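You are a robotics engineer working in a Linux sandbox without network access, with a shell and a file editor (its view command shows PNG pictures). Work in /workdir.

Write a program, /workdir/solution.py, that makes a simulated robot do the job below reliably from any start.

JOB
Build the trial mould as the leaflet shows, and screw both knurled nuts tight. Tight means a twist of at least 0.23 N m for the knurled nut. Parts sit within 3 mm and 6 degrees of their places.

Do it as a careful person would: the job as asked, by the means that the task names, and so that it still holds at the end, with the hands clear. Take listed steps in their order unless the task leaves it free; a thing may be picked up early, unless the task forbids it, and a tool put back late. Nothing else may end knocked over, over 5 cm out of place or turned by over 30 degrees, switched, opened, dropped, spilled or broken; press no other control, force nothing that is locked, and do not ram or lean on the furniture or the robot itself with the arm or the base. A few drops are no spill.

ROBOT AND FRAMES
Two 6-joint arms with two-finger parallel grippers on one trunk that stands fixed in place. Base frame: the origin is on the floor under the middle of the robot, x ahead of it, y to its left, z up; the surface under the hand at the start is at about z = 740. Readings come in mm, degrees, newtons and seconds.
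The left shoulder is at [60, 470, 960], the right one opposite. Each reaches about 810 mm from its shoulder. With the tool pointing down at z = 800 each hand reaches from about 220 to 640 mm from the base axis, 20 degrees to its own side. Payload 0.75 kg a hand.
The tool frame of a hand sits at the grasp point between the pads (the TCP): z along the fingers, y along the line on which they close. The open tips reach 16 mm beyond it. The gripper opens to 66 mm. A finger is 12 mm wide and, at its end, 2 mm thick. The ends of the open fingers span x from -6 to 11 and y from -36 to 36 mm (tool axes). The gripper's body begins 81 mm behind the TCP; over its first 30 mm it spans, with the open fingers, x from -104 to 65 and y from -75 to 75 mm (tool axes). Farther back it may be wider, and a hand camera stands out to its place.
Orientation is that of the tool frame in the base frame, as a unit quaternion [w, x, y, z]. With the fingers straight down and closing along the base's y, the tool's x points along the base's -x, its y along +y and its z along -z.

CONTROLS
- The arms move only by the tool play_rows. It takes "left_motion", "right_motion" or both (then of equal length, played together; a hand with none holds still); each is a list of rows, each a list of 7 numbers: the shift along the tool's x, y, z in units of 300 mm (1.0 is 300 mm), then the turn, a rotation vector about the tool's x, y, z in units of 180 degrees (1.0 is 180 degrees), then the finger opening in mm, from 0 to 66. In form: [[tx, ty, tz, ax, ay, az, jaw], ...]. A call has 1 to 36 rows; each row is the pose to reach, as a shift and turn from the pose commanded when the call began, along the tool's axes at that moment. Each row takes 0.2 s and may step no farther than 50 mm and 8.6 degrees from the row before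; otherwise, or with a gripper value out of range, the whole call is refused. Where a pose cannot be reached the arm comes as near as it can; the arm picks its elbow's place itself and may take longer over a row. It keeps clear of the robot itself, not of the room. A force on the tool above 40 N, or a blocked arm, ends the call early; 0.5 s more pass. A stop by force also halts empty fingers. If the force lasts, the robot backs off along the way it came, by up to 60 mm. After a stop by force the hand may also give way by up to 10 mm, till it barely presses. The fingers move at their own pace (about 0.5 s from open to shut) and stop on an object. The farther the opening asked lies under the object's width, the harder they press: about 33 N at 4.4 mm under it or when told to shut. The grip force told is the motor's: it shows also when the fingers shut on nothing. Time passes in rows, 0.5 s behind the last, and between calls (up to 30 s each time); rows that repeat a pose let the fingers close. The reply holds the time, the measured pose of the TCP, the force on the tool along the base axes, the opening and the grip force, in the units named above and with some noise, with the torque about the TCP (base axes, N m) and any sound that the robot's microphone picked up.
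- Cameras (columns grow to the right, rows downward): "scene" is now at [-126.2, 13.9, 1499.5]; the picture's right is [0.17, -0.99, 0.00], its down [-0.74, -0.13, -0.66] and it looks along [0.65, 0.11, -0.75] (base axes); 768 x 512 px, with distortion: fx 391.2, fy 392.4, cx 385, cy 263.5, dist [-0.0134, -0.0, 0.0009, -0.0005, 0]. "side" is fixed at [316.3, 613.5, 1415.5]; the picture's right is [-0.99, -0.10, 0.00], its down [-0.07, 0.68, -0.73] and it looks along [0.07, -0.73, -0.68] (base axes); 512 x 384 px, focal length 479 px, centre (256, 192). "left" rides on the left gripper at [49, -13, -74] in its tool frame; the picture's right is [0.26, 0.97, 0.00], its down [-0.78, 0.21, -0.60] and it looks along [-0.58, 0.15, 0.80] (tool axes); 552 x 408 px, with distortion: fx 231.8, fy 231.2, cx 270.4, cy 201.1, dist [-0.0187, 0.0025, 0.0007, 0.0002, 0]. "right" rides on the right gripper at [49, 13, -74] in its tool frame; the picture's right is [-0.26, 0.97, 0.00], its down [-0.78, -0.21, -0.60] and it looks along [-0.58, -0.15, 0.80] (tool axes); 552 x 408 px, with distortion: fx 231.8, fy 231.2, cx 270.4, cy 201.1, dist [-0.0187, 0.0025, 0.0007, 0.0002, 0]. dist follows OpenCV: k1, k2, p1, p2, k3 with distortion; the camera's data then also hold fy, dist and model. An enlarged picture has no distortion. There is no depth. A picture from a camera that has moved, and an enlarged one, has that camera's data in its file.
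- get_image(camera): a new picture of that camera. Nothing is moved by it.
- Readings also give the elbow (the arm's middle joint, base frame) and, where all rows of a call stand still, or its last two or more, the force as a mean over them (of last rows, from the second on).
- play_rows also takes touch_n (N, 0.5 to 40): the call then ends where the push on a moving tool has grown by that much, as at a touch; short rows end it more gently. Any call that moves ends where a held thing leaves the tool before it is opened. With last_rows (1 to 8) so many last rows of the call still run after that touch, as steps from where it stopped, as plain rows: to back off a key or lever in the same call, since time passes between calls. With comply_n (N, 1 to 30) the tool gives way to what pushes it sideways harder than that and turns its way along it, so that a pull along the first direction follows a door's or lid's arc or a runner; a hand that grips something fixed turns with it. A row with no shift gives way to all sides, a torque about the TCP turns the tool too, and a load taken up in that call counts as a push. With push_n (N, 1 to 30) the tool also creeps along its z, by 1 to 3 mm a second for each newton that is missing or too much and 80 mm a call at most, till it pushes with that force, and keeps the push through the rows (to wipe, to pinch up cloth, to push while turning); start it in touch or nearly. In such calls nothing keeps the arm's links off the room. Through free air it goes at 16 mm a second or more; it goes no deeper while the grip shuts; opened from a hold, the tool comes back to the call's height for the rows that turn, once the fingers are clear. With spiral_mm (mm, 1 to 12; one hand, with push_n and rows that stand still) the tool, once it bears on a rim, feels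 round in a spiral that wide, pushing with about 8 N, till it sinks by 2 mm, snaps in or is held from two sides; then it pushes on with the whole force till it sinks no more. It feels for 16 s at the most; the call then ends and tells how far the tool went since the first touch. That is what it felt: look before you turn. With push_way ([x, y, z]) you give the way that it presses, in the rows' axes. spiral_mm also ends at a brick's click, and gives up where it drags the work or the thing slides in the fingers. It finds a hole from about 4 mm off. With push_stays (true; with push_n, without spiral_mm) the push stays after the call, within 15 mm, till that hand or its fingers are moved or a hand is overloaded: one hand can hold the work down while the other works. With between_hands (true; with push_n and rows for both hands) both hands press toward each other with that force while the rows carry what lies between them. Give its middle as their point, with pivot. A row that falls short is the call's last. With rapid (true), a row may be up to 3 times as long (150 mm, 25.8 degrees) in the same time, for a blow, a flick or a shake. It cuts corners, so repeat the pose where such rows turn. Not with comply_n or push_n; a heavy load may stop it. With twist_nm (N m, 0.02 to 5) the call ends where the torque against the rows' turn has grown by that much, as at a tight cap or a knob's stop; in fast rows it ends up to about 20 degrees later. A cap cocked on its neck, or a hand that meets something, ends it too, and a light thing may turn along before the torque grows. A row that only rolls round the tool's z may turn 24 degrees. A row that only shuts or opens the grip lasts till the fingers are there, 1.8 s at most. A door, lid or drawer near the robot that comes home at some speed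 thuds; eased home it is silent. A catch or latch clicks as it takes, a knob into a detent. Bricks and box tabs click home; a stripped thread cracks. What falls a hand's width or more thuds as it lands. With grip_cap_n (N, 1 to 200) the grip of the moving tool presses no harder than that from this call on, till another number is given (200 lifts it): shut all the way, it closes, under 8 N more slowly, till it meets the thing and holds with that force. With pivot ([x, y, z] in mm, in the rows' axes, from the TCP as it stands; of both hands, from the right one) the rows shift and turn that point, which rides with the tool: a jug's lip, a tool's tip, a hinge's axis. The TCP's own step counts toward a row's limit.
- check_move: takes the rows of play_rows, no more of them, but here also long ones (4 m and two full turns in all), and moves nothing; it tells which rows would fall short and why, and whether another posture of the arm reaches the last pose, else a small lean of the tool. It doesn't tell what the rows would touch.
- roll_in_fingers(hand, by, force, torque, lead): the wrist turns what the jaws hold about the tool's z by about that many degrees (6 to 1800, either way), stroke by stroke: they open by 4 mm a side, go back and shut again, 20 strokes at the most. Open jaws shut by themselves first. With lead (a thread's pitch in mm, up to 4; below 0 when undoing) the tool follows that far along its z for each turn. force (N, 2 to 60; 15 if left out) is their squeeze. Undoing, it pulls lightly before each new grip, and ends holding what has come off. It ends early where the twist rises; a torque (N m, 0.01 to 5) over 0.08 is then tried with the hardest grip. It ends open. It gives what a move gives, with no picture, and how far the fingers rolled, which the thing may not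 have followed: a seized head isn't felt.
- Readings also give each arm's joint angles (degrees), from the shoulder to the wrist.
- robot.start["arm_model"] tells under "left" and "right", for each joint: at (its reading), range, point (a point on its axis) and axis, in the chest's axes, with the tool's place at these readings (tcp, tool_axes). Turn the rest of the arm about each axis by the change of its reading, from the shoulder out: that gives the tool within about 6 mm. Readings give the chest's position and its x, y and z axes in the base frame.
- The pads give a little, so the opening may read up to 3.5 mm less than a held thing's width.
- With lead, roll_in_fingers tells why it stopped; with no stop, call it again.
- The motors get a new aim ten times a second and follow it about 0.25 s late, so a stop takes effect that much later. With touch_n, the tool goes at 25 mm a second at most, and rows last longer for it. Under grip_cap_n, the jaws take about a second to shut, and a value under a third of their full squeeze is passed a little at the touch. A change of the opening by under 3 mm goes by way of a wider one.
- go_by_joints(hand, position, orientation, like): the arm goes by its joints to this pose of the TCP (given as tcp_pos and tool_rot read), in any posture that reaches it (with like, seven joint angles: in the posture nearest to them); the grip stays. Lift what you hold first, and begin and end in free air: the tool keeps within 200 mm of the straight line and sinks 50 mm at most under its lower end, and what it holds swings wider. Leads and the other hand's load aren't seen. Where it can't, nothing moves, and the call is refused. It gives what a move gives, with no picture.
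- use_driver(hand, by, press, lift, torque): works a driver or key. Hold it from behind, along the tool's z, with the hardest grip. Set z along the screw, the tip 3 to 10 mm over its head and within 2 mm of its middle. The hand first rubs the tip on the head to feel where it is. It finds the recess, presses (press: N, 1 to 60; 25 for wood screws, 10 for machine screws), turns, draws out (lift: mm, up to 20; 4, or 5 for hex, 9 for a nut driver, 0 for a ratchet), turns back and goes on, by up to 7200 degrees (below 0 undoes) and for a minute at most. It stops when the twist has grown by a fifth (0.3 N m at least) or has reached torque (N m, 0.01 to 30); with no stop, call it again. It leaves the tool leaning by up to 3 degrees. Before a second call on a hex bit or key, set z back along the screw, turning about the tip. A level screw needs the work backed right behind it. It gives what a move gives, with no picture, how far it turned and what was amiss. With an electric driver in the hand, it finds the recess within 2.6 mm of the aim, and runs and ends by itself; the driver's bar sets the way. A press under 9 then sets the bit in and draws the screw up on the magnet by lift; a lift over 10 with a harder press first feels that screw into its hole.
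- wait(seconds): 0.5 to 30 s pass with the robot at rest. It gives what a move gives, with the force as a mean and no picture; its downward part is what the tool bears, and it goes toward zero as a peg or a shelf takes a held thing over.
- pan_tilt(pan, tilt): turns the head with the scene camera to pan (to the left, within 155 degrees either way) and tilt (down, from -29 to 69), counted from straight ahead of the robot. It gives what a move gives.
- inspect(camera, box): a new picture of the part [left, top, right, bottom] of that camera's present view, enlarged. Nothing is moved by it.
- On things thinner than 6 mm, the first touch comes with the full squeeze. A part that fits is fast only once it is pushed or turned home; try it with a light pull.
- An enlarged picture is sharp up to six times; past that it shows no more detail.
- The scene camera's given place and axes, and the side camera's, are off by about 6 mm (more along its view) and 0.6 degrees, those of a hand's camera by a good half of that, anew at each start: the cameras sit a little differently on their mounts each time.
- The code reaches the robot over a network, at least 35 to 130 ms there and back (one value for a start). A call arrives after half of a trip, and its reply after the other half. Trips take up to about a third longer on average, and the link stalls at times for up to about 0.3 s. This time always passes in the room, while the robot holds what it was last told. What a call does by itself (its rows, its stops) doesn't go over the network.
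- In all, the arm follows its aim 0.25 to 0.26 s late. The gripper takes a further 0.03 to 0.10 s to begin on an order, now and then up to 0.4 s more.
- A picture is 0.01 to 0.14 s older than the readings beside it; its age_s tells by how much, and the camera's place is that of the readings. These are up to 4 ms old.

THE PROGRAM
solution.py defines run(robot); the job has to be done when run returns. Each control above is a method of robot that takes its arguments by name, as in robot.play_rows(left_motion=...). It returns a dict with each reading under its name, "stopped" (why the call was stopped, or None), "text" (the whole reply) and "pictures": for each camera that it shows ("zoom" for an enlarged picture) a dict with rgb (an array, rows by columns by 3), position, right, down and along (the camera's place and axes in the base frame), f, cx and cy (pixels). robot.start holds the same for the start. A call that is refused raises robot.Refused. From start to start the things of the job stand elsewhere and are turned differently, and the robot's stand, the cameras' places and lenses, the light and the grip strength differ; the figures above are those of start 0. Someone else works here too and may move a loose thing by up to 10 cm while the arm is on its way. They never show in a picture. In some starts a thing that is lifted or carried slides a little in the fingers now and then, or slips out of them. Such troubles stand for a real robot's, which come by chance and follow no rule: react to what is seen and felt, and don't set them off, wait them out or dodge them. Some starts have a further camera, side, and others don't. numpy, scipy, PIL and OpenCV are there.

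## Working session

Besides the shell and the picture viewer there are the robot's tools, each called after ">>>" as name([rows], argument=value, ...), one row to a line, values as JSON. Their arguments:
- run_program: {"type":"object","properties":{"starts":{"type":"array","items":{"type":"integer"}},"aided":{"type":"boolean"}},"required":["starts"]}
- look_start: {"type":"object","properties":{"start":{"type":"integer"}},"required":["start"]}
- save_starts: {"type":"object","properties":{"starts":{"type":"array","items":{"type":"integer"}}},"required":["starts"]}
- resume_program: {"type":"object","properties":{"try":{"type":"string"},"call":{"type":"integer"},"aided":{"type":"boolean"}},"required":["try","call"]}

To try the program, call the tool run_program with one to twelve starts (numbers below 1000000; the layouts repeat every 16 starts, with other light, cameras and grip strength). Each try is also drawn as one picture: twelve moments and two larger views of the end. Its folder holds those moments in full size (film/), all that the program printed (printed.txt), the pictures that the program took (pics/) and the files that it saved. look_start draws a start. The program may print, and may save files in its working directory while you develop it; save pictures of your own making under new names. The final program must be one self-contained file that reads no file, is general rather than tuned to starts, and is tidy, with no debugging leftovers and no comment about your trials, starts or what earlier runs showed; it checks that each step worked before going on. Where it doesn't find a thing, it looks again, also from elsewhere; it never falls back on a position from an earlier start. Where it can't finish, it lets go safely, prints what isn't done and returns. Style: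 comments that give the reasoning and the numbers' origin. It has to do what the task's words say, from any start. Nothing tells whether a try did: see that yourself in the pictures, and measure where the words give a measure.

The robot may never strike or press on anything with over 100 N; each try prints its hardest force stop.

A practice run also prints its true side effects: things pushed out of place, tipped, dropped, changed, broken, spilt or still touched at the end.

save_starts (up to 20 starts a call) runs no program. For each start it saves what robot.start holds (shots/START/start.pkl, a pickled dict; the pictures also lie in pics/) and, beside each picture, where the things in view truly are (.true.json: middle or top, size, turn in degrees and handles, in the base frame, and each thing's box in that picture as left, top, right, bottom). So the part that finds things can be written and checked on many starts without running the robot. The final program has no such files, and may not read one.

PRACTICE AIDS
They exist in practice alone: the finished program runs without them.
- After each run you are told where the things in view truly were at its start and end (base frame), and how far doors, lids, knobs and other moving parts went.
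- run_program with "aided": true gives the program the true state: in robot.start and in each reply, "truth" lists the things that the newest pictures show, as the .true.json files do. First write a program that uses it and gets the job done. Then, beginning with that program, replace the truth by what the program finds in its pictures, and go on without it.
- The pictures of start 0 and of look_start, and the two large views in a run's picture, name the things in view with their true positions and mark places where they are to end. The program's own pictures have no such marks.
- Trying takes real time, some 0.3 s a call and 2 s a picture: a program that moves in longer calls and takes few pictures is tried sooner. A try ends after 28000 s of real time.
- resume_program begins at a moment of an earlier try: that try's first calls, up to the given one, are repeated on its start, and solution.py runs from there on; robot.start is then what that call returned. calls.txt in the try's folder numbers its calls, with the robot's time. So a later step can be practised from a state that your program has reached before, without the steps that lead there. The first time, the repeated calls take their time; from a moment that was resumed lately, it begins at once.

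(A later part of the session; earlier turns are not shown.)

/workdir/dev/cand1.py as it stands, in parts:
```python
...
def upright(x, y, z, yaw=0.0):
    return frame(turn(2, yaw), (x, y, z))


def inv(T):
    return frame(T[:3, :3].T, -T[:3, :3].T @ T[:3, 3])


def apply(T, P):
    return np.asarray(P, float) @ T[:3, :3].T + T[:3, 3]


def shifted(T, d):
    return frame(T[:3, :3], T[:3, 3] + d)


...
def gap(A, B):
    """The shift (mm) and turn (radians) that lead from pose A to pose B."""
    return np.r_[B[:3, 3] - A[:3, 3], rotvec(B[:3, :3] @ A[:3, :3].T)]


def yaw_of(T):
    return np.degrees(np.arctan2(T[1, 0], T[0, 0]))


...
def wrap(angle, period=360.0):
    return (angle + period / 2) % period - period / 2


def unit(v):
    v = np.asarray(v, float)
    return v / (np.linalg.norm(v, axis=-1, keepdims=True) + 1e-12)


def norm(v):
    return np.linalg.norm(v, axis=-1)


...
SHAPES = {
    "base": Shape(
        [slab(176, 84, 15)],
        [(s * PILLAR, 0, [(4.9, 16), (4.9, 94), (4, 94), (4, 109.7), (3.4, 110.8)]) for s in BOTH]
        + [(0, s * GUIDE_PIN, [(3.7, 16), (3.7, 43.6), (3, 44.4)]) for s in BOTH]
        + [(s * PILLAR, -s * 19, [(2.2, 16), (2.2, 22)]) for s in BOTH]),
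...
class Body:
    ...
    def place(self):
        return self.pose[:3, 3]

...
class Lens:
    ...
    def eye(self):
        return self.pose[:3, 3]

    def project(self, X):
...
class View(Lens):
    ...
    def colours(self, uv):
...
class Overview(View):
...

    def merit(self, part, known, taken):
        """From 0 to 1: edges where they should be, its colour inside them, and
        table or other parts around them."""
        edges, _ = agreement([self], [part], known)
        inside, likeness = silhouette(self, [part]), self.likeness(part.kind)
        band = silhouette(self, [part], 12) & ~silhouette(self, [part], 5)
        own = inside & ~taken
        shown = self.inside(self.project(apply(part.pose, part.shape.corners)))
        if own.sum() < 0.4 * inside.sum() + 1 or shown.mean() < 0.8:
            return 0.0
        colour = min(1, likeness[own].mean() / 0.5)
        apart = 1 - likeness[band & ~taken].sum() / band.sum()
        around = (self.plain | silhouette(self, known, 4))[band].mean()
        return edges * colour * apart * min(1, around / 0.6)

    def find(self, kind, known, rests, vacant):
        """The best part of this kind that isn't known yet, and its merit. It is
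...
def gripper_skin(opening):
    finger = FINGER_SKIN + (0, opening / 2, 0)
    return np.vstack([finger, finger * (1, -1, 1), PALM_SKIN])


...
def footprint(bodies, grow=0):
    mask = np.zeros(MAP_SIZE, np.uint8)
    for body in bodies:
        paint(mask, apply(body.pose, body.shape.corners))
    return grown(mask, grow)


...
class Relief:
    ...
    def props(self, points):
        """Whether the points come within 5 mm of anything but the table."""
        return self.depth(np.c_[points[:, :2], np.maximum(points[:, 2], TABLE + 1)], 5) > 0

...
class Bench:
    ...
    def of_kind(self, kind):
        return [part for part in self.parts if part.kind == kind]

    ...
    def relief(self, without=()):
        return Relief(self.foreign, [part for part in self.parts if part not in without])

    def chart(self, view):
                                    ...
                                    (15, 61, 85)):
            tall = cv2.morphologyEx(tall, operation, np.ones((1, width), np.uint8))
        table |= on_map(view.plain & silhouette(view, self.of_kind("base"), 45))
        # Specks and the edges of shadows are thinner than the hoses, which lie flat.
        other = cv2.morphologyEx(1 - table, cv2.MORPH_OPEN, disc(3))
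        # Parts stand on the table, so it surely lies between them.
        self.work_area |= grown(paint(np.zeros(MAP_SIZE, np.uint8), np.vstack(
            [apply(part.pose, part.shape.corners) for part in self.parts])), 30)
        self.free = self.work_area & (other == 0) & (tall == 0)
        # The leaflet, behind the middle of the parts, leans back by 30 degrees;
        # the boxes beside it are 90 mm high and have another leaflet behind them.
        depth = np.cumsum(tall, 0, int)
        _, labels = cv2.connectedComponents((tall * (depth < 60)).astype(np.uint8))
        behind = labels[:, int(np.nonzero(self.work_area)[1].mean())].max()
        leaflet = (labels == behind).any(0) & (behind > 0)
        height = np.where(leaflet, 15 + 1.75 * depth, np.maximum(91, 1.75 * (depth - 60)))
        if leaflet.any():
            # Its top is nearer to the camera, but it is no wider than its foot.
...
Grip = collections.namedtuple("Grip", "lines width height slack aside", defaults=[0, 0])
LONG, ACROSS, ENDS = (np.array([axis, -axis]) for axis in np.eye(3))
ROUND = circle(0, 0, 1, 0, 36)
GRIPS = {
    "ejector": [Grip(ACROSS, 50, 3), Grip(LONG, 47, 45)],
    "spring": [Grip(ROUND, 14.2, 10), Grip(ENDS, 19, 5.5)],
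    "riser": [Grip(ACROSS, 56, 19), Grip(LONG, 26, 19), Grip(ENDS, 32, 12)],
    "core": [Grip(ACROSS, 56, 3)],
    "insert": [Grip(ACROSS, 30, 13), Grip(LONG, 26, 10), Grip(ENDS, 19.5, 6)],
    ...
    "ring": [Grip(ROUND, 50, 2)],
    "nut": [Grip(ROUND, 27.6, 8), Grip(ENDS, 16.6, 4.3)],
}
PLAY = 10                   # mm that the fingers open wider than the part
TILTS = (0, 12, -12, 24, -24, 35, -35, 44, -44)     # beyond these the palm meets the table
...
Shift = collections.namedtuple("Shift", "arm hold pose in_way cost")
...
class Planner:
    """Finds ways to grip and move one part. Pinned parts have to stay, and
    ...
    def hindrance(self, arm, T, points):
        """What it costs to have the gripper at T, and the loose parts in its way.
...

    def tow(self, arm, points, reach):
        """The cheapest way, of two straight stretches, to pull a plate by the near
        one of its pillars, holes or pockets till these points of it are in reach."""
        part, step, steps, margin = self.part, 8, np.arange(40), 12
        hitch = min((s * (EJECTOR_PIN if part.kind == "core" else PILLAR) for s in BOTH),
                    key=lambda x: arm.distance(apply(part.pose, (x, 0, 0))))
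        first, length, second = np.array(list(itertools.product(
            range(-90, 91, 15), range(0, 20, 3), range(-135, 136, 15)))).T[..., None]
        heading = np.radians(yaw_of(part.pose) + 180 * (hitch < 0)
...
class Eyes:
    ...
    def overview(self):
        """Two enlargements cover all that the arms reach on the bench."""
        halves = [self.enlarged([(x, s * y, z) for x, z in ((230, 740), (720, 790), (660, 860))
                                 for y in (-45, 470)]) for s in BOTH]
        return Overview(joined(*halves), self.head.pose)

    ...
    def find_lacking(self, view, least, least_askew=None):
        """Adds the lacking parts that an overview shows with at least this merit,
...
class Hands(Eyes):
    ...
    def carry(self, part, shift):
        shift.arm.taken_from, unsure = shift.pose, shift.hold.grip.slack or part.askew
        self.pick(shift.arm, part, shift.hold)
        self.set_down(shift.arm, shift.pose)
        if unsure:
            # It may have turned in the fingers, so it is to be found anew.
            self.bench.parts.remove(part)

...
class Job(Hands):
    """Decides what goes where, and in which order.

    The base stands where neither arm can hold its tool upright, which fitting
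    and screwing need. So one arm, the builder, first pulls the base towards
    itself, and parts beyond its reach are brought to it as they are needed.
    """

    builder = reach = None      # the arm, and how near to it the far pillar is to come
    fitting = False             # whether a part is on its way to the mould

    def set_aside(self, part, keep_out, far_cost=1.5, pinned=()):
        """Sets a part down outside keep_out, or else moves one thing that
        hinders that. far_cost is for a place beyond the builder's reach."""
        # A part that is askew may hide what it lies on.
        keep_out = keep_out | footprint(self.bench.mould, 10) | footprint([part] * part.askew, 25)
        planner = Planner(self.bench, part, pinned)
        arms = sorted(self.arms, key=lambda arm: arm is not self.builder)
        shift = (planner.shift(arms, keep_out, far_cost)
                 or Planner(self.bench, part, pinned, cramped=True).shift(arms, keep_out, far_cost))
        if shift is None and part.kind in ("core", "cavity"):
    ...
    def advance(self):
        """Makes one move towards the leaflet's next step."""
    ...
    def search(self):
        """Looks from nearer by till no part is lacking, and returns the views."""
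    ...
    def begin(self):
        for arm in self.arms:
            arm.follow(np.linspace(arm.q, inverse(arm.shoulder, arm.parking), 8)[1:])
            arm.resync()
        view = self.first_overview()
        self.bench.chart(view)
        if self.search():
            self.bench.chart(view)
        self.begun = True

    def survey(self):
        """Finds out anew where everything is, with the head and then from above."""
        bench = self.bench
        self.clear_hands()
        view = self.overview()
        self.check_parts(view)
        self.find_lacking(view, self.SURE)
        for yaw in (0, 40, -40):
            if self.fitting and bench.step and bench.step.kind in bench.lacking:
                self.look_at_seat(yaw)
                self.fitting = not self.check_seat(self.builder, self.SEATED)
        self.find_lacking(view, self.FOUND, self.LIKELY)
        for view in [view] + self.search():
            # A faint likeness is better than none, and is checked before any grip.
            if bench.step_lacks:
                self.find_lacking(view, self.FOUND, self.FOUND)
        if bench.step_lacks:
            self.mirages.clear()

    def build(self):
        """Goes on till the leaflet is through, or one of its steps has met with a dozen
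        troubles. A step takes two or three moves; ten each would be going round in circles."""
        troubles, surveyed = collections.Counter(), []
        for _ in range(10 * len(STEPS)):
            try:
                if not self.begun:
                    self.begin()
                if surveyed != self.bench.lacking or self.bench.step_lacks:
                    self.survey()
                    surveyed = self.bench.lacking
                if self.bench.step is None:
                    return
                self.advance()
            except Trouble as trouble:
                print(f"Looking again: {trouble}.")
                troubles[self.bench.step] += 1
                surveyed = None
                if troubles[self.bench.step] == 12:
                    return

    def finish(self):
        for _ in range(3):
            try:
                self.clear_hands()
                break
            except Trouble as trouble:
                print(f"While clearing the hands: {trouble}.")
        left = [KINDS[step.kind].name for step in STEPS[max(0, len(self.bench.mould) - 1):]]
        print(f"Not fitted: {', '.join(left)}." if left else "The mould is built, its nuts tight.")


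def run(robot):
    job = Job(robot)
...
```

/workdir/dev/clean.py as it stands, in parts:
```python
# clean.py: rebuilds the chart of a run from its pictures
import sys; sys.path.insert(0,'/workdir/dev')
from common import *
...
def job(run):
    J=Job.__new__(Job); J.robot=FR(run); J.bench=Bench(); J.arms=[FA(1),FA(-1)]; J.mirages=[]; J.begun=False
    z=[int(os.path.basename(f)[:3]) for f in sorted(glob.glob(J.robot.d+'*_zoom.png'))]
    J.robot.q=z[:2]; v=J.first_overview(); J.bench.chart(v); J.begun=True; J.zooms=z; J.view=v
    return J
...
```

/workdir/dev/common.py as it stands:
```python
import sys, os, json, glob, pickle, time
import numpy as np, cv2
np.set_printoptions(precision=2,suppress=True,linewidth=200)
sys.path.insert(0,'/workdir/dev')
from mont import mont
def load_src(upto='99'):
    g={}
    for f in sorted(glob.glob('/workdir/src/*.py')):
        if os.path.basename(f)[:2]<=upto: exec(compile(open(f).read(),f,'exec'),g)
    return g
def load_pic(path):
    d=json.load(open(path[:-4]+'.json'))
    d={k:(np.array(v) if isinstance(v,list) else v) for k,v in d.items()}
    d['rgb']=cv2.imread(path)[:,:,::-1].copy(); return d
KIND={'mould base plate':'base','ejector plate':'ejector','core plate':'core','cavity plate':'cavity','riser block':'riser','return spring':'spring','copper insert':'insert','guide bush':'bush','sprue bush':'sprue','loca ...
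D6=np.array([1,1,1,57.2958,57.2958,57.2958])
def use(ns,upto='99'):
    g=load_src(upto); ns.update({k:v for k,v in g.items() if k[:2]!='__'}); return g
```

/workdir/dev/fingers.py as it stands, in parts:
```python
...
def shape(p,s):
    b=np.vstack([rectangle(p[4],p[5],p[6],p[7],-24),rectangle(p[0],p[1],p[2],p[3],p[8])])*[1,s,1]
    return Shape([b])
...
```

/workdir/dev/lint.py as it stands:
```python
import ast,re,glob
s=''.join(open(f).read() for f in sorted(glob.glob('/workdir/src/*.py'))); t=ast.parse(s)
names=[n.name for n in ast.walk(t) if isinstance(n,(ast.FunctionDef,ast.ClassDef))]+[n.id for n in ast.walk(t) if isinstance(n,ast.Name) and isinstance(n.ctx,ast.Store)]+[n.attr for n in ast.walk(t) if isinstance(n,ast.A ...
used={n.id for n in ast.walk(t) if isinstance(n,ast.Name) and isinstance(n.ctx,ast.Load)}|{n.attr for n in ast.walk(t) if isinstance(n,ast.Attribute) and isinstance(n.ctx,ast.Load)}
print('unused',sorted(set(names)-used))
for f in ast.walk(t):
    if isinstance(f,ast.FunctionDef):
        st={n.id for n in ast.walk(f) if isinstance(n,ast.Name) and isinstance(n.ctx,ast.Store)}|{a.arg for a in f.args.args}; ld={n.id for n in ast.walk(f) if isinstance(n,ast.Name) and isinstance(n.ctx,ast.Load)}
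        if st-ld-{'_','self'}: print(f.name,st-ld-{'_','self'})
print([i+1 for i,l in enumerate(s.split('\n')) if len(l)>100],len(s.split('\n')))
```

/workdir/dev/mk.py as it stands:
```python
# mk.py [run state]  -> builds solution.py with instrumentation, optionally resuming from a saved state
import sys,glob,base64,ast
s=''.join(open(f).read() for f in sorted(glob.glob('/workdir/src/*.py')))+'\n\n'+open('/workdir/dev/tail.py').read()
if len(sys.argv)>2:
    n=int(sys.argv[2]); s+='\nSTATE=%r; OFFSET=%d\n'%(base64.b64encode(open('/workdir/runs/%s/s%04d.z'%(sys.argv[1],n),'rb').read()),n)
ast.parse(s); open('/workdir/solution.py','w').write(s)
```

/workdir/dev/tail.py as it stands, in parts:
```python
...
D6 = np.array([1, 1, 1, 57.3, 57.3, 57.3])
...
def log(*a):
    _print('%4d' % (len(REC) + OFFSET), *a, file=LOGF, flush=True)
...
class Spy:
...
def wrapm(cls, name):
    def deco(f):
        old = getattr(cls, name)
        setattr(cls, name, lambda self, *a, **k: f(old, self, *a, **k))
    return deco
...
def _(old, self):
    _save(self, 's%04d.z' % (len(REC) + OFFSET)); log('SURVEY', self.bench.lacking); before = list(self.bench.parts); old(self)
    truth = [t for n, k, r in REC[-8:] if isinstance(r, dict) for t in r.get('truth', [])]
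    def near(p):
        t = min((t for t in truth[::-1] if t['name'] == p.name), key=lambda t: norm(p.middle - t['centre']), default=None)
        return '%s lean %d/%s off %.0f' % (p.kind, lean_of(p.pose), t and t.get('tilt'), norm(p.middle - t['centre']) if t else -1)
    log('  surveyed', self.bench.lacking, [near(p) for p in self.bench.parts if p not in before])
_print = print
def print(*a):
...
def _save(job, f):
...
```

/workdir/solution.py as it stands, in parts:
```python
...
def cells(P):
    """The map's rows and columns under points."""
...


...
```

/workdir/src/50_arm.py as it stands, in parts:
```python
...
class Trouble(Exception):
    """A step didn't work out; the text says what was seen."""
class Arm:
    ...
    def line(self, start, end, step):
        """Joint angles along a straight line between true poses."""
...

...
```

```bash
cd /workdir; cat > /tmp/tg.py <<'E'
import sys; sys.path.insert(0,'/workdir/dev')
from clean import *
def grain(view, part):
    x, y = np.mgrid[-16:17, -16:17]
    top = np.dstack([x, y, np.full(x.shape, part.shape.high[2])])
    grey = np.log(view.colours(view.project(apply(part.pose, top))).mean(2) + 3)
    grey[np.hypot(x, y) < 8] = np.nan
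    return np.nan_to_num(np.clip(grey - np.nanmedian(grey), -0.05, 0.05))
ims=[]
for run in ['048_start200','048_start201','048_start202','048_start203','047_start131','047_start132','047_start133','047_start134','047_start135','047_start136']:
    J=job(run); b=J.bench.of_kind('block')[0]; g0=grain(J.view,b); home=b.pose.copy(); row=[g0]
    z=J.zooms[2:]
    for k in list(range(0,len(z)-1,2))[-3:]:
        J.robot.q=z[k:k+2]; v=J.overview()
        m,p=v.find('block',[],[np.eye(4)],lambda *a:True)
        if p is None or m<0.3: print(run,'none'); continue
        g=grain(v,p); sc=[np.corrcoef(np.rot90(g,-q).ravel(),g0.ravel())[0,1] for q in range(4)]
        q=int(np.argmax(sc)); row.append(np.rot90(g,-q))
        print(run[-3:],'m %.2f'%m,'home',home[:2,3].round(),'%.0f'%yaw_of(home),'off',(p.place-home[:3,3])[:2].round(),'turn %.0f'%wrap(yaw_of(p.pose)+90*q-yaw_of(home)),np.round(sc,2))
    row+= [g0*0]*(4-len(row)); ims.append(np.vstack(row))
cv2.imwrite('/tmp/g.png',cv2.resize(np.uint8(128+2400*np.hstack(ims)),None,fx=3,fy=3))
E
python /tmp/tg.py
```

```text
201 m 0.90 home [458. -10.] 89 off [-0. -0.] turn 0 [-0.3   1.   -0.3   0.44]
202 m 0.88 home [402. -56.] 90 off [50. 23.] turn 49 [-0.25  0.99 -0.34  0.38]
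203 m 0.85 home [ 491. -106.] 0 off [-4.  1.] turn -5 [ 1.   -0.31  0.48 -0.3 ]
203 m 0.85 home [ 491. -106.] 0 off [-4.  1.] turn -5 [ 1.   -0.31  0.47 -0.3 ]
131 m 0.86 home [438. -64.] 89 off [0. 0.] turn 0 [-0.31  1.   -0.29  0.4 ]
131 m 0.83 home [438. -64.] 89 off [0. 0.] turn 1 [ 1.   -0.3   0.4  -0.32]
131 m 0.83 home [438. -64.] 89 off [0. 0.] turn 1 [ 1.   -0.29  0.39 -0.32]
132 m 0.92 home [398. -10.] 90 off [ 0. -0.] turn 0 [ 1.   -0.33  0.44 -0.31]
133 m 0.88 home [ 514. -103.] 90 off [-9.  2.] turn -13 [ 1.   -0.28  0.48 -0.28]
133 m 0.87 home [ 514. -103.] 90 off [-9.  2.] turn -13 [ 1.   -0.28  0.48 -0.27]
133 m 0.88 home [ 514. -103.] 90 off [-9.  2.] turn -13 [ 1.   -0.28  0.47 -0.26]
134 m 0.89 home [446. 198.] 1 off [0. 0.] turn -0 [ 0.99 -0.31  0.45 -0.32]
134 m 0.89 home [446. 198.] 1 off [0. 0.] turn -0 [ 1.   -0.3   0.46 -0.33]
134 m 0.89 home [446. 198.] 1 off [-0.  0.] turn -0 [ 0.99 -0.31  0.46 -0.32]
135 m 0.86 home [452.  -6.] 90 off [0. 0.] turn 0 [-0.29  1.   -0.28  0.4 ]
135 m 0.85 home [452.  -6.] 90 off [0. 0.] turn 0 [-0.3   1.   -0.29  0.41]
135 m 0.91 home [452.  -6.] 90 off [0. 0.] turn 0 [-0.29  1.   -0.3   0.4 ]
136 m 0.88 home [393. -58.] 89 off [ 20. -13.] turn -23 [ 0.99 -0.32  0.44 -0.28]
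136 m 0.88 home [393. -58.] 89 off [ 20. -13.] turn -23 [ 0.99 -0.32  0.43 -0.28]
136 m 0.88 home [393. -58.] 89 off [ 20. -13.] turn -23 [ 0.99 -0.31  0.45 -0.28]
```

```bash
cd /workdir; cat > /tmp/e.py <<'E'
import sys; sys.path.insert(0,'dev'); from ed import *
sub(F,'''    def merit(self, part, known, taken):''','''    def grain(self, pose):
        """The wooden block's top around its hole, as a vector of length 1. Its
        bands are up to 5 % lighter or darker; shadows are cut down to that."""
        x, y = np.mgrid[-16:17, -16:17]
        top = np.dstack([x, y, np.full(x.shape, SHAPES["block"].high[2])])[np.hypot(x, y) > 8]
        grey = np.log(self.colours(self.project(apply(pose, top))).mean(1) + 3)
        return unit(np.clip(grey - np.median(grey), -0.05, 0.05))

    def merit(self, part, known, taken):''')
sub(B,'''        self.free = self.work_area & (other == 0) & (tall == 0)
''','''        self.free = self.work_area & (other == 0) & (tall == 0) & ~footprint(self.of_kind("block"))
''')
sub(P,'''    "nut": [Grip(ROUND, 27.6, 8), Grip(ENDS, 16.6, 4.3)],
''','''    "nut": [Grip(ROUND, 27.6, 8), Grip(ENDS, 16.6, 4.3)],
    "block": [Grip(line[None], 40, 7) for line in (*ACROSS, *LONG)],
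''')
sub(P,'''    def tow(self, arm, points, reach):''','''    def back_to(self, arms, home):
        """The best way to set the part down as it stood at home, or up to 25 mm
        from there; or None."""
        best, part = Shift(None, None, None, [], np.inf), self.part
        poses = [shifted(home, (x, y, 0)) for x, y in itertools.product(range(-24, 25, 8), repeat=2)
                 if np.hypot(x, y) <= 25]
        poses = [pose for pose in poses if not self.relief.props(apply(pose, part.shape.points))]
        for arm, grip, tilt in itertools.product(arms, GRIPS[part.kind], TILTS):
            hold, points = self.hold(arm, [grip], tilt), gripper_skin(grip.width + PLAY)
            for pose in poses if hold else []:
                cost, _ = self.hindrance(arm, pose @ inv(part.pose) @ hold.tool, points)
                cost += hold.cost + norm(gap(home, pose)[:3]) / 15
                if cost < best.cost:
                    best = Shift(arm, hold, pose, [], cost)
        return best if best.arm else None

    def tow(self, arm, points, reach):''')
sub(J,'''    fitting = False             # whether a part is on its way to the mould
''','''    fitting = False             # whether a part is on its way to the mould
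    block_home = None           # the wooden block's pose and grain at the start
    block_astray = False
''')
sub(J,'''        self.begun = True

    def survey(self):
        """Finds out anew where everything is, with the head and then from above."""
''','''        for block in self.bench.of_kind("block"):
            self.block_home = block.pose, view.grain(block.pose)
        self.begun = True

    def survey(self):
        """Finds out anew where everything is, with the head and then from above.
        Returns the head's view."""
''')
sub(J,'''        for view in [view] + self.search():
            # A faint likeness is better than none, and is checked before any grip.
            if bench.step_lacks:
                self.find_lacking(view, self.FOUND, self.FOUND)
        if bench.step_lacks:
            self.mirages.clear()
''','''        for any_view in [view] + self.search():
            # A faint likeness is better than none, and is checked before any grip.
            if bench.step_lacks:
                self.find_lacking(any_view, self.FOUND, self.FOUND)
        if bench.step_lacks:
            self.mirages.clear()
        return view

    def block_in_place(self):
        """Whether the wooden block, which a falling part may knock aside, is within
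        two thirds of the 50 mm and 30 degrees allowed; if not, puts it back."""
        view = self.survey()
        for block in self.bench.of_kind("block") if self.block_home else []:
            home, grain = self.block_home
            turns = sorted((block.pose @ upright(0, 0, 0, yaw) for yaw in range(0, 360, 90)),
                           key=lambda pose: norm(gap(home, pose)[3:]))
            # The grain agrees by 0.99 the right way round and by under 0.5 otherwise;
            # where it is hidden, the least turn is taken.
            block.pose = max(turns, key=lambda pose: max(0.7, view.grain(pose) @ grain))
            shift, twist = norm(gap(home, block.pose).reshape(2, 3))
            self.block_astray = shift > 33 or np.degrees(twist) > 20
            if self.block_astray:
                way_back = Planner(self.bench, block, cramped=True).back_to(self.arms, home)
                if way_back is None:
                    raise Trouble(f"there is no way to put the {block.name} back")
                self.carry(block, way_back)
                return False
        return True
''')
sub(J,'''                if surveyed != self.bench.lacking or self.bench.step_lacks:
                    self.survey()
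                    surveyed = self.bench.lacking
                if self.bench.step is None:
                    return
                self.advance()
''','''                if surveyed != self.bench.lacking or self.bench.step_lacks:
                    self.survey()
                    surveyed = self.bench.lacking
                if self.bench.step:
                    self.advance()
                elif self.block_in_place():
                    return
''')
sub(J,'''its nuts tight.")
''','''its nuts tight.")
        if self.block_astray:
            print("The wooden block is not back in its place.")
''')
sub(T,"_save(self, 's%04d.z' % (len(REC) + OFFSET)); log('SURVEY', self.bench.lacking); before = list(self.bench.parts); old(self)","_save(self, 's%04d.z' % (len(REC) + OFFSET)); log('SURVEY', self.bench.lacking); before = list(self.bench.parts); view = old(self)")
sub(T,"[near(p) for p in self.bench.parts if p not in before])\n","[near(p) for p in self.bench.parts if p not in before]); return view\n")
E
python /tmp/e.py; python dev/lint.py; ls runs/047_start136/s*.z | tail -3; tail -3 runs/047_start136/calls.txt; cat dev/x_stress2.py; cat src/50_arm.py
```

```text
unused ['_', '__len__', 'run']
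[] 2567
runs/047_start136/s0753.z
runs/047_start136/s0768.z
runs/047_start136/s0771.z
875 1885.7 s play_rows
876 1886.5 s go_by_joints
877 1889.6 s play_rows

# dev only: lets go of carried parts somewhere on their way
_rng = np.random.default_rng(); _last = [None]
@wrapm(Hands, 'travel')
def _(old, self, arm, goal):
    part = arm.held
    if not part or not arm.in_step or part.kind == _last[0] or part.askew or _rng.random() > CHANCE:
        return old(self, arm, goal)
    _last[0] = part.kind
    def cut(path, *a, **k):
        del arm.follow
        arm.follow(path[:_rng.integers(1, len(path) + 1)]); arm.set_jaw(arm.width + 12)
        log('DROP', part.kind, 'at', arm.tool[:3, 3], apply(inv(self.bench.mould[0].pose), arm.tool[:3, 3]))
        raise Trouble('dropped ' + part.kind)
    arm.follow = cut
    return old(self, arm, goal)


# --------------------------------------------------------------------------
# Moving an arm
# --------------------------------------------------------------------------

class Trouble(Exception):
    """A step didn't work out; the text says what was seen."""


class Arm:
    """Brings a tool to true poses, and knows what it holds.

    A soft joint rests at its command plus a sag, and lags by a band of friction
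    against the way it last moved. Every command is corrected by both, and the
    sag, which changes with posture and load, is learnt from each miss.
    """

    # Degrees per joint, measured at a reach of 500 mm.
    SAG = np.array([0, 1.25, 0.6, 0, 0, 0])
    BAND = np.array([0.3, 0.8, 0.4, 0.1, 0.1, 0.38])
    STILL = np.array([0.03, 0.04, 0.06, 0.06, 0.08, 0.2])   # 0.3 mm: no move at all
    STIFFNESS = np.array([2.0, 3.0, 3.0, 1.0, 1.0, 1.0])    # N m per degree
    # Swing and roll come from one side to a fine pose, so that friction acts alike.
    ASIDE = np.array([0.3, 0, 0, 0, 0, 0.5])
    STRETCH = 575           # near the table, the shoulder's end stops it at about 594

    def __init__(self, robot, hand):
        self.robot, self.hand = robot, hand
        self.shoulder = (np.array(robot.start["arm_model"][hand]["point"][1])
                         + robot.start["chest position"])
        self.side = np.sign(self.shoulder[1])
        self.calibration = Calibration(self.shoulder)
        self.sag, self.free_sag, self.jaw = self.SAG.copy(), None, 66.0
        self.held = self.grip = None    # the part, and its pose in the tool's frame
        self.taken_from = None          # where on the table it can be put back
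        self.picture = self.view = self.in_view = None      # of its camera's last look
        self.take(robot.start)
        self.mount = inv(self.read) @ told_pose(robot.start["pictures"][hand])
        self.mount_fitted = False
        # Out of the way of the other arm, and of the head's view of the bench.
        self.parking = frame(DOWN, (260, self.side * 520, 1060))
        self.lose_step()

    def take(self, reply):
        w, x, y, z = reply[self.hand + "_tool_rot"]
        self.read = frame(Rotation.from_quat([x, y, z, w]).as_matrix(),
                          reply[self.hand + "_tcp_pos"])
        self.q = inverse(self.shoulder, self.read)
        self.width = reply[self.hand + "_gripper_width"]
        self.squeezes = reply[self.hand + "_gripper_force"] > 8
        self.reply = reply

    @property
    def tool(self):
        return self.calibration.true(self.read)

    def joints(self, T):
        return inverse(self.shoulder, self.calibration.reading(T))

    def distance(self, P):
        """How far points are from the shoulder, seen from above."""
        return norm(np.asarray(P)[..., :2] - self.shoulder[:2])

    def reaches(self, T):
        length = stretch(self.shoulder, T)
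        if length > self.STRETCH:
            return False
        # For a tool that is read 6 degrees off, the wrist is read 21 mm off too.
        q = self.joints(T) if length > self.STRETCH - 25 else inverse(self.shoulder, T)
        # The shoulder ends at 70 degrees, the wrist's bend at 126 and the roll at 175.
        return q[1] < 68 and q[2] > 37 and abs(q[3]) < 80 and 20 < q[4] < 118 and abs(q[5]) < 155

    def skin(self):
        """Points on the gripper and on what it holds, in the tool's frame."""
        if not self.held:
            return gripper_skin(self.jaw)
        shape = self.held.shape
        around = skin([box(*np.c_[shape.low, shape.high].ravel())], 8)
        return np.vstack([gripper_skin(self.width), apply(self.grip, around)])

    def lose_step(self):
        """Rows count from the commanded pose, which is unknown at the start and
        after a stop; it can only be guessed."""
        self.command, self.in_step = forward(self.shoulder, self.q - self.sag), False

    def resync(self):
        """A move by joints to where the arm is, in free air, sets it anew."""
        x, y, z, w = Rotation.from_matrix(self.command[:3, :3]).as_quat()
        try:
            self.take(self.robot.go_by_joints(
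                hand=self.hand, position=self.command[:3, 3].tolist(), orientation=[w, x, y, z],
                like=list(self.reply[self.hand + "_joint angles"])))
            self.in_step = True
        except self.robot.Refused:
            pass

    def send(self, poses, **options):
        """Plays commanded poses as rows."""
        rows, last = [], self.command
        for T in poses:
            step = gap(last, T)
            # A row may step 50 mm and 8.6 degrees.
            n = int(max(norm(step[:3]) / 48, np.degrees(norm(step[3:])) / 8.3)) + 1
            rows += [nudged(last, step * k / n, last[:3, 3]) for k in range(1, n + 1)]
            last = T
        for first in range(0, len(rows), 36):
            batch = [inv(self.command) @ T for T in rows[first:first + 36]]
            motion = [np.r_[T[:3, 3] / 300, rotvec(T[:3, :3]) / np.pi, self.jaw].tolist()
                      for T in batch]
            try:
                self.take(self.robot.play_rows(**{self.hand + "_motion": motion}, **options))
            except self.robot.Refused as refusal:
                raise Trouble(f"a move of the {self.hand} arm was refused: {refusal}")
            self.command = rows[first + len(batch) - 1]
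            if self.reply["stopped"] or "out of reach" in self.reply["text"]:
                self.lose_step()
                raise Trouble(f"the {self.hand} arm {self.reply['stopped'] or 'fell short'}")

    def follow(self, path, learn=0.3):
        """Leads the readings along a path of joint angles; this share of the
        miss at its end is put down to the sag."""
        way, at, commands = np.zeros(6), self.q, []
        for q in path:
            moves = np.abs(q - at) > self.STILL
            way, at = np.where(moves, np.sign(q - at), way), np.where(moves, q, at)
            commands.append(forward(self.shoulder, q - self.sag + way * self.BAND))
        self.send(commands)
        if self.in_step:
            self.sag += learn * np.clip(self.q - path[-1], -3, 3)

    def line(self, start, end, step):
        """Joint angles along a straight line between true poses."""
        start, end = self.calibration.reading(start), self.calibration.reading(end)
        d = gap(start, end)
        n = int(max(norm(d[:3]) / step, np.degrees(norm(d[3:])) / min(8, step))) + 1
        return [inverse(self.shoulder, nudged(start, d * k / n, start[:3, 3]))
                for k in range(1, n + 1)]

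    def move(self, T, step=10, learn=0.3):
        self.follow(self.line(self.tool, T, step), learn)

    def settle(self, T, within):
        """Comes down onto a pose from just above, anew until the tool is within
        so many mm of it sideways; every move scatters by some 0.5 mm."""
        if not self.in_step:
            self.move(raised(T, 25))
            self.resync()
        for attempt in range(6):
            top = self.joints(raised(T, 9))
            down = self.line(raised(T, 9), T, 2.4)
            self.follow([top + self.ASIDE] * 2 + down, 0.5)
            miss = gap(T, self.tool)
            if (np.hypot(norm(miss[:2]), 25 * miss[5]) < within * (1 + 0.15 * attempt)
                    and abs(miss[2]) < 2):
                return

    def descend(self, T, step, learn=0.3):
        """Straight down to the height of a pose, without stirring the other joints."""
        tool = self.tool
        self.follow(self.line(tool, raised(tool, T[2, 3] - tool[2, 3]), step), learn)

    def stir(self, radius, depth):
        """One round of a spiral, aimed so far below where the tool is now."""
        tool, turns = self.tool, np.linspace(0, 1.25, 11)[1:]
        offsets = np.c_[np.cos(2 * np.pi * turns), np.sin(2 * np.pi * turns)]
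        offsets *= radius * np.minimum(1, 4 * turns)[:, None]
        self.follow([self.joints(shifted(tool, (x, y, -depth))) for x, y in offsets], learn=0)

    def peck(self, T, lift, depth):
        """Lifts the tool, brings it over the pose T and aims so far below that."""
        top = self.joints(raised(T, lift))
        self.follow([self.joints(raised(self.tool, lift)), top + self.ASIDE, top + self.ASIDE]
                    + self.line(raised(T, lift), raised(T, -depth), 2.4), learn=0)

    def relax(self):
        """Stops pressing on whatever the tool touches."""
        self.follow([self.q], learn=0)

    def take_load(self, newtons):
        """Expects the sag of so much weight in the fingers from now on."""
        if not self.calibration.load:
            self.free_sag = self.sag.copy()
        torques = -jacobian(self.shoulder, self.q)[2] * newtons * np.degrees(1) / 1000
        self.sag = self.free_sag + torques / self.STIFFNESS
        self.calibration.load = newtons

    def set_jaw(self, opening):
        self.jaw = float(np.clip(opening, 0, 66))
        self.send([self.command])

    def shut_on(self, name, width, slack=0):
        """Far enough under the width for the full squeeze, and to tell an empty
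        grip. The pads give by up to 3.5 mm."""
        self.set_jaw(width - slack - 12)
        if not -4.5 - slack < self.width - width < 2:
            raise Trouble(f"the fingers shut to {self.width:.0f} mm on the {name}")

    def roll(self, degrees, **options):
        """Turns the last joint alone, clockwise from above if the tool points
        down. Returns whether it got there, rather than being stopped by twist."""
        n = int(abs(degrees) / 8) + 1
        try:
            self.send([self.command @ upright(0, 0, 0, degrees * k / n)
                       for k in range(1, n + 1)], **options)
        except Trouble:
            if "torque grew" not in str(self.reply["stopped"]):
                raise
        return not self.reply["stopped"]

    @property
    def twist(self):
        """The torque (N m) against a clockwise roll, with the joint's own friction."""
        return -self.read[:3, 2] @ self.reply[self.hand + "_wrist_torque"]
```

```bash
cd /workdir; cat > dev/x_knock.py <<'E'

# dev only: sets the block elsewhere, turned, partway through the job
_rk = np.random.default_rng(); _knocked = [0]
@wrapm(Job, 'advance')
def _(old, self):
    if len(self.bench.mould) >= 11 and not _knocked[0] and self.bench.of_kind('block'):
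        block = self.bench.of_kind('block')[0]
        for _ in range(30):
            a = _rk.uniform(0, 6.28)
            goal = shifted(block.pose, (60 * np.cos(a), 60 * np.sin(a), 0)) @ upright(0, 0, 0, _rk.choice([-1, 1]) * _rk.uniform(30, 120))
            shift = Planner(self.bench, block, pinned=self.bench.loose).back_to(self.arms, goal)
            if shift and self.bench.free[cells(shift.pose[:3, 3])]:
                _knocked[0] = 1; log('KNOCK', gap(block.pose, shift.pose) * D6)
                return self.carry(block, shift)
        _knocked[0] = 1; log('NO KNOCK')
    return old(self)
@wrapm(Job, 'block_in_place')
def _(old, self):
    t = time.process_time(); r = old(self)
    for b in self.bench.of_kind('block'): print('block', r, gap(self.block_home[0], b.pose) * D6, 'cpu %.0f' % (time.process_time() - t))
    return r
E
python dev/mk.py; cat dev/x_knock.py >> solution.py
```

```text
(no output)
```

>>> run_program(starts=[202,133,134,128], aided=true)

```text
start 202: the program ran to its end; ended at 1404 s after 728 calls; force stops 0; side effects: none; picture: runs/049_start202/film.png
truly, at the start (base frame, mm): mould base plate middle [500.0, -11.0, 796.0], turned -89.0 degrees; ejector plate middle [322.0, 188.0, 770.0], turned 4.0 degrees; core plate middle [413.0, 165.0, 749.0], turned -93.0 degrees; cavity plate middle [551.0, 167.0, 750.0], turned -92.0 degrees; riser block middle [330.0, 106.0, 756.0], turned 155.0 degrees; return spring middle [415.0, -116.0, 750.0], turned 60.0 degrees; copper insert middle [537.0, -161.0, 750.0], turned 138.0 degrees; guide bush middle [274.0, -107.0, 753.0], turned -140.0 degrees; riser block middle [302.0, 38.0, 756.0], turned 76.0 degrees; return spring middle [321.0, -7.0, 750.0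], turned -34.0 degrees; copper insert middle [330.0, -160.0, 750.0], turned -11.0 degrees; guide bush middle [651.0, -279.0, 753.0], turned -62.0 degrees; sprue bush middle [407.0, 42.0, 755.0], turned -26.0 degrees; locating ring middle [299.0, -235.0, 745.0], turned 147.0 degrees; knurled nut middle [470.0, -318.0, 748.0], turned 53.0 degrees; knurled nut middle [373.0, -293.0, 748.0], turned 97.0 degrees
truly, at the end (base frame, mm): mould base plate middle [474.0, -183.0, 796.0], turned -92.0 degrees; ejector plate middle [474.0, -183.0, 786.0], turned -93.0 degrees; core plate middle [475.0, -182.0, 797.0], turned -92.0 degrees; cavity plate middle [474.0, -182.0, 816.0], turned -92.0 degrees; riser block middle [472.0, -233.0, 772.0], turned 88.0 degrees; return spring middle [459.0, -182.0, 778.0], turned 137.0 degrees; copper insert middle [474.0, -203.0, 806.0], turned -92.0 degrees; guide bush middle [476.0, -133.0, 823.0], turned -108.0 degrees; riser block middle [476.0, -133.0, 772.0], turned 88.0 degrees; return spring middle [491.0, -183.0, 778.0], turned -18.0 degrees; copper insert middle [476.0, -161.0, 806.0], turned 88.0 degrees; guide bush middle [472.0, -233.0, 823.0], turned -19.0 degrees; sprue bush middle [475.0, -183.0, 825.0], turned 0.0 degrees; locating ring middle [475.0, -183.0, 831.0], turned -168.0 degrees; knurled nut middle [472.0, -233.0, 844.0], turned 78.0 degrees; knurled nut middle [476.0, -133.0, 844.0], turned 147.0 degrees
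Looking again: the right arm stopped in row 9 (right hand): the held thing left the tool; the commanded pose i
block False [-1.5 -2.2  0.   0.   0.   0.1] cpu 4
block True [-0.5 -1.   0.   0.   0.  -0.1] cpu 1
The mould is built, its nuts tight.
728 calls 111 pics cpu 154

start 133: the program ran to its end; ended at 1623 s after 918 calls; force stops 0; side effects: tm rest was pushed out of place; picture: runs/049_start133/film.png
truly, at the start (base frame, mm): mould base plate middle [614.0, -75.0, 796.0], turned -94.0 degrees; ejector plate middle [400.0, 122.0, 770.0], turned -63.0 degrees; core plate middle [515.0, 108.0, 749.0], turned -114.0 degrees; cavity plate middle [643.0, 121.0, 750.0], turned -82.0 degrees; riser block middle [417.0, -58.0, 756.0], turned -94.0 degrees; return spring middle [485.0, -154.0, 750.0], turned -1.0 degrees; copper insert middle [528.0, -47.0, 750.0], turned -129.0 degrees; guide bush middle [519.0, -215.0, 753.0], turned 81.0 degrees; riser block middle [611.0, -221.0, 756.0], turned -63.0 degrees; return spring middle [470.0, -192.0, 750.0], turned -96.0 degrees; copper insert middle [635.0, -348.0, 750.0], turned -78.0 degrees; guide bush middle [378.0, -292.0, 753.0], turned -82.0 degrees; sprue bush middle [528.0, -276.0, 755.0], turned 149.0 degrees; locating ring middle [452.0, -304.0, 745.0], turned -114.0 degrees; knurled nut middle [544.0, -365.0, 748.0], turned 170.0 degrees; knurled nut middle [408.0, -180.0, 748.0], turned 104.0 degrees
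truly, at the end (base frame, mm): mould base plate middle [493.0, -272.0, 796.0], turned -117.0 degrees; ejector plate middle [493.0, -272.0, 786.0], turned -117.0 degrees; core plate middle [494.0, -272.0, 797.0], turned -117.0 degrees; cavity plate middle [494.0, -272.0, 816.0], turned -117.0 degrees; riser block middle [516.0, -228.0, 772.0], turned -117.0 degrees; return spring middle [507.0, -279.0, 778.0], turned 82.0 degrees; copper insert middle [484.0, -290.0, 806.0], turned -117.0 degrees; guide bush middle [471.0, -317.0, 823.0], turned 79.0 degrees; riser block middle [471.0, -317.0, 772.0], turned 63.0 degrees; return spring middle [480.0, -265.0, 778.0], turned -20.0 degrees; copper insert middle [503.0, -253.0, 806.0], turned 63.0 degrees; guide bush middle [516.0, -228.0, 823.0], turned -43.0 degrees; sprue bush middle [494.0, -272.0, 825.0], turned -162.0 degrees; locating ring middle [494.0, -273.0, 831.0], turned -39.0 degrees; knurled nut middle [471.0, -317.0, 844.0], turned 94.0 degrees; knurled nut middle [516.0, -227.0, 844.0], turned -40.0 degrees
Looking again: not where it was: ring.
Looking again: the right arm stopped in row 10 (right hand): the held thing left the tool; the commanded pose 
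Looking again: the right arm stopped in row 12 (right hand): the held thing left the tool; the commanded pose 
Looking again: the right arm stopped in row 10 (right hand): the held thing left the tool; the commanded pose 
Looking again: there is no way to put the wooden block back.
Looking again: there is no way to put the wooden block back.
Looking again: there is no way to put the wooden block back.
Looking again: there is no way to put the wooden block back.
Looking again: there is no way to put the wooden block back.
Looking again: there is no way to put the wooden block back.
Looking again: there is no way to put the wooden block back.
Looking again: there is no way to put the wooden block back.
Looking again: there is no way to put the wooden block back.
Looking again: there is no way to put the wooden block back.
Looking again: there is no way to put the wooden block back.
Looking again: there is no way to put the wooden block back.
The mould is built, its nuts tight.
The wooden block is not back in its place.
918 calls 176 pics cpu 222

start 134: the program ran to its end; ended at 735 s after 387 calls; force stops 0; side effects: none; picture: runs/049_start134/film.png
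truly, at the start (base frame, mm): mould base plate middle [571.0, 174.0, 796.0], turned 90.0 degrees; ejector plate middle [388.0, 382.0, 770.0], turned -90.0 degrees; core plate middle [481.0, 402.0, 749.0], turned -99.0 degrees; cavity plate middle [585.0, 377.0, 750.0], turned -79.0 degrees; riser block middle [360.0, 241.0, 756.0], turned -23.0 degrees; return spring middle [494.0, 208.0, 750.0], turned 53.0 degrees; copper insert middle [421.0, 280.0, 750.0], turned -45.0 degrees; guide bush middle [605.0, 37.0, 753.0], turned 39.0 degrees; riser block middle [315.0, 406.0, 756.0], turned -14.0 degrees; return spring middle [333.0, -93.0, 750.0], turned 65.0 degrees; copper insert middle [369.0, 161.0, 750.0], turned 67.0 degrees; guide bush middle [361.0, 66.0, 753.0], turned 49.0 degrees; sprue bush middle [460.0, -22.0, 755.0], turned 116.0 degrees; locating ring middle [445.0, 72.0, 745.0], turned -43.0 degrees; knurled nut middle [583.0, -43.0, 748.0], turned 21.0 degrees; knurled nut middle [527.0, 19.0, 748.0], turned 106.0 degrees
truly, at the end (base frame, mm): mould base plate middle [572.0, 342.0, 796.0], turned 92.0 degrees; ejector plate middle [572.0, 342.0, 786.0], turned 92.0 degrees; core plate middle [572.0, 342.0, 797.0], turned -88.0 degrees; cavity plate middle [394.0, 286.0, 750.0], turned -15.0 degrees; riser block middle [574.0, 292.0, 772.0], turned -89.0 degrees; return spring middle [556.0, 342.0, 778.0], turned -16.0 degrees; copper insert middle [573.0, 321.0, 806.0], turned -88.0 degrees; guide bush middle [605.0, 37.0, 753.0], turned 39.0 degrees; riser block middle [570.0, 392.0, 772.0], turned -88.0 degrees; return spring middle [588.0, 343.0, 778.0], turned -23.0 degrees; copper insert middle [571.0, 363.0, 806.0], turned 92.0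 degrees; guide bush middle [358.0, 73.0, 753.0], turned 46.0 degrees; sprue bush middle [460.0, -22.0, 755.0], turned 117.0 degrees; locating ring middle [445.0, 72.0, 745.0], turned -43.0 degrees; knurled nut middle [583.0, -43.0, 748.0], turned 21.0 degrees; knurled nut middle [527.0, 19.0, 748.0], turned 106.0 degrees
Looking again: not where it was: ejector.
Looking again: the left arm stopped in row 11 (left hand): the held thing left the tool; the commanded pose is
Looking again: the locating ring lies another way than it seemed to.
Looking again: the locating ring lies another way than it seemed to.
Looking again: the locating ring lies another way than it seemed to.
Looking again: the locating ring lies another way than it seemed to.
Looking again: the locating ring lies another way than it seemed to.
Looking again: the locating ring lies another way than it seemed to.
Looking again: the locating ring lies another way than it seemed to.
Looking again: the locating ring lies another way than it seemed to.
Looking again: the fingers shut to 38 mm on the locating ring.
Looking again: the fingers shut to 38 mm on the locating ring.
Looking again: the locating ring lies another way than it seemed to.
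Not fitted: cavity plate, guide bush, guide bush, sprue bush, locating ring, knurled nut, knurled nut.
387 calls 99 pics cpu 189

start 128: the program ran to its end; ended at 1398 s after 752 calls; force stops 0; side effects: none; picture: runs/049_start128/film.png
truly, at the start (base frame, mm): mould base plate middle [492.0, -22.0, 796.0], turned -83.0 degrees; ejector plate middle [336.0, -62.0, 770.0], turned -94.0 degrees; core plate middle [432.0, 164.0, 749.0], turned -100.0 degrees; cavity plate middle [526.0, 196.0, 750.0], turned 91.0 degrees; riser block middle [296.0, 122.0, 756.0], turned -120.0 degrees; return spring middle [455.0, -141.0, 750.0], turned -136.0 degrees; copper insert middle [291.0, -178.0, 750.0], turned -56.0 degrees; guide bush middle [511.0, -315.0, 753.0], turned -64.0 degrees; riser block middle [285.0, 49.0, 756.0], turned 113.0 degrees; return spring middle [388.0, 7.0, 750.0], turned -142.0 degrees; copper insert middle [368.0, -142.0, 750.0], turned -51.0 degrees; guide bush middle [445.0, -219.0, 753.0], turned 61.0 degrees; sprue bush middle [513.0, -168.0, 755.0], turned -57.0 degrees; locating ring middle [348.0, -275.0, 745.0], turned -61.0 degrees; knurled nut middle [269.0, -41.0, 748.0], turned 1.0 degrees; knurled nut middle [498.0, -255.0, 748.0], turned 140.0 degrees
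truly, at the end (base frame, mm): mould base plate middle [442.0, -168.0, 796.0], turned -106.0 degrees; ejector plate middle [442.0, -167.0, 786.0], turned 74.0 degrees; core plate middle [442.0, -168.0, 797.0], turned -106.0 degrees; cavity plate middle [442.0, -167.0, 816.0], turned 74.0 degrees; riser block middle [428.0, -216.0, 772.0], turned -107.0 degrees; return spring middle [426.0, -163.0, 778.0], turned -104.0 degrees; copper insert middle [448.0, -147.0, 806.0], turned 74.0 degrees; guide bush middle [428.0, -215.0, 823.0], turned -9.0 degrees; riser block middle [456.0, -119.0, 772.0], turned 74.0 degrees; return spring middle [457.0, -172.0, 778.0], turned -129.0 degrees; copper insert middle [436.0, -188.0, 806.0], turned -106.0 degrees; guide bush middle [456.0, -120.0, 823.0], turned 45.0 degrees; sprue bush middle [442.0, -168.0, 825.0], turned -3.0 degrees; locating ring middle [442.0, -168.0, 831.0], turned -57.0 degrees; knurled nut middle [428.0, -216.0, 844.0], turned 55.0 degrees; knurled nut middle [456.0, -120.0, 844.0], turned 79.0 degrees
Looking again: the right arm stopped in row 6 (right hand): the held thing left the tool; the commanded pose i
Looking again: the cavity plate isn't seen on its seat.
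block False [-8.8  0.   0.   0.   0.   0. ] cpu 4
block True [-8.6 -0.1  0.   0.   0.  -0.2] cpu 1
The mould is built, its nuts tight.
752 calls 117 pics cpu 131
```

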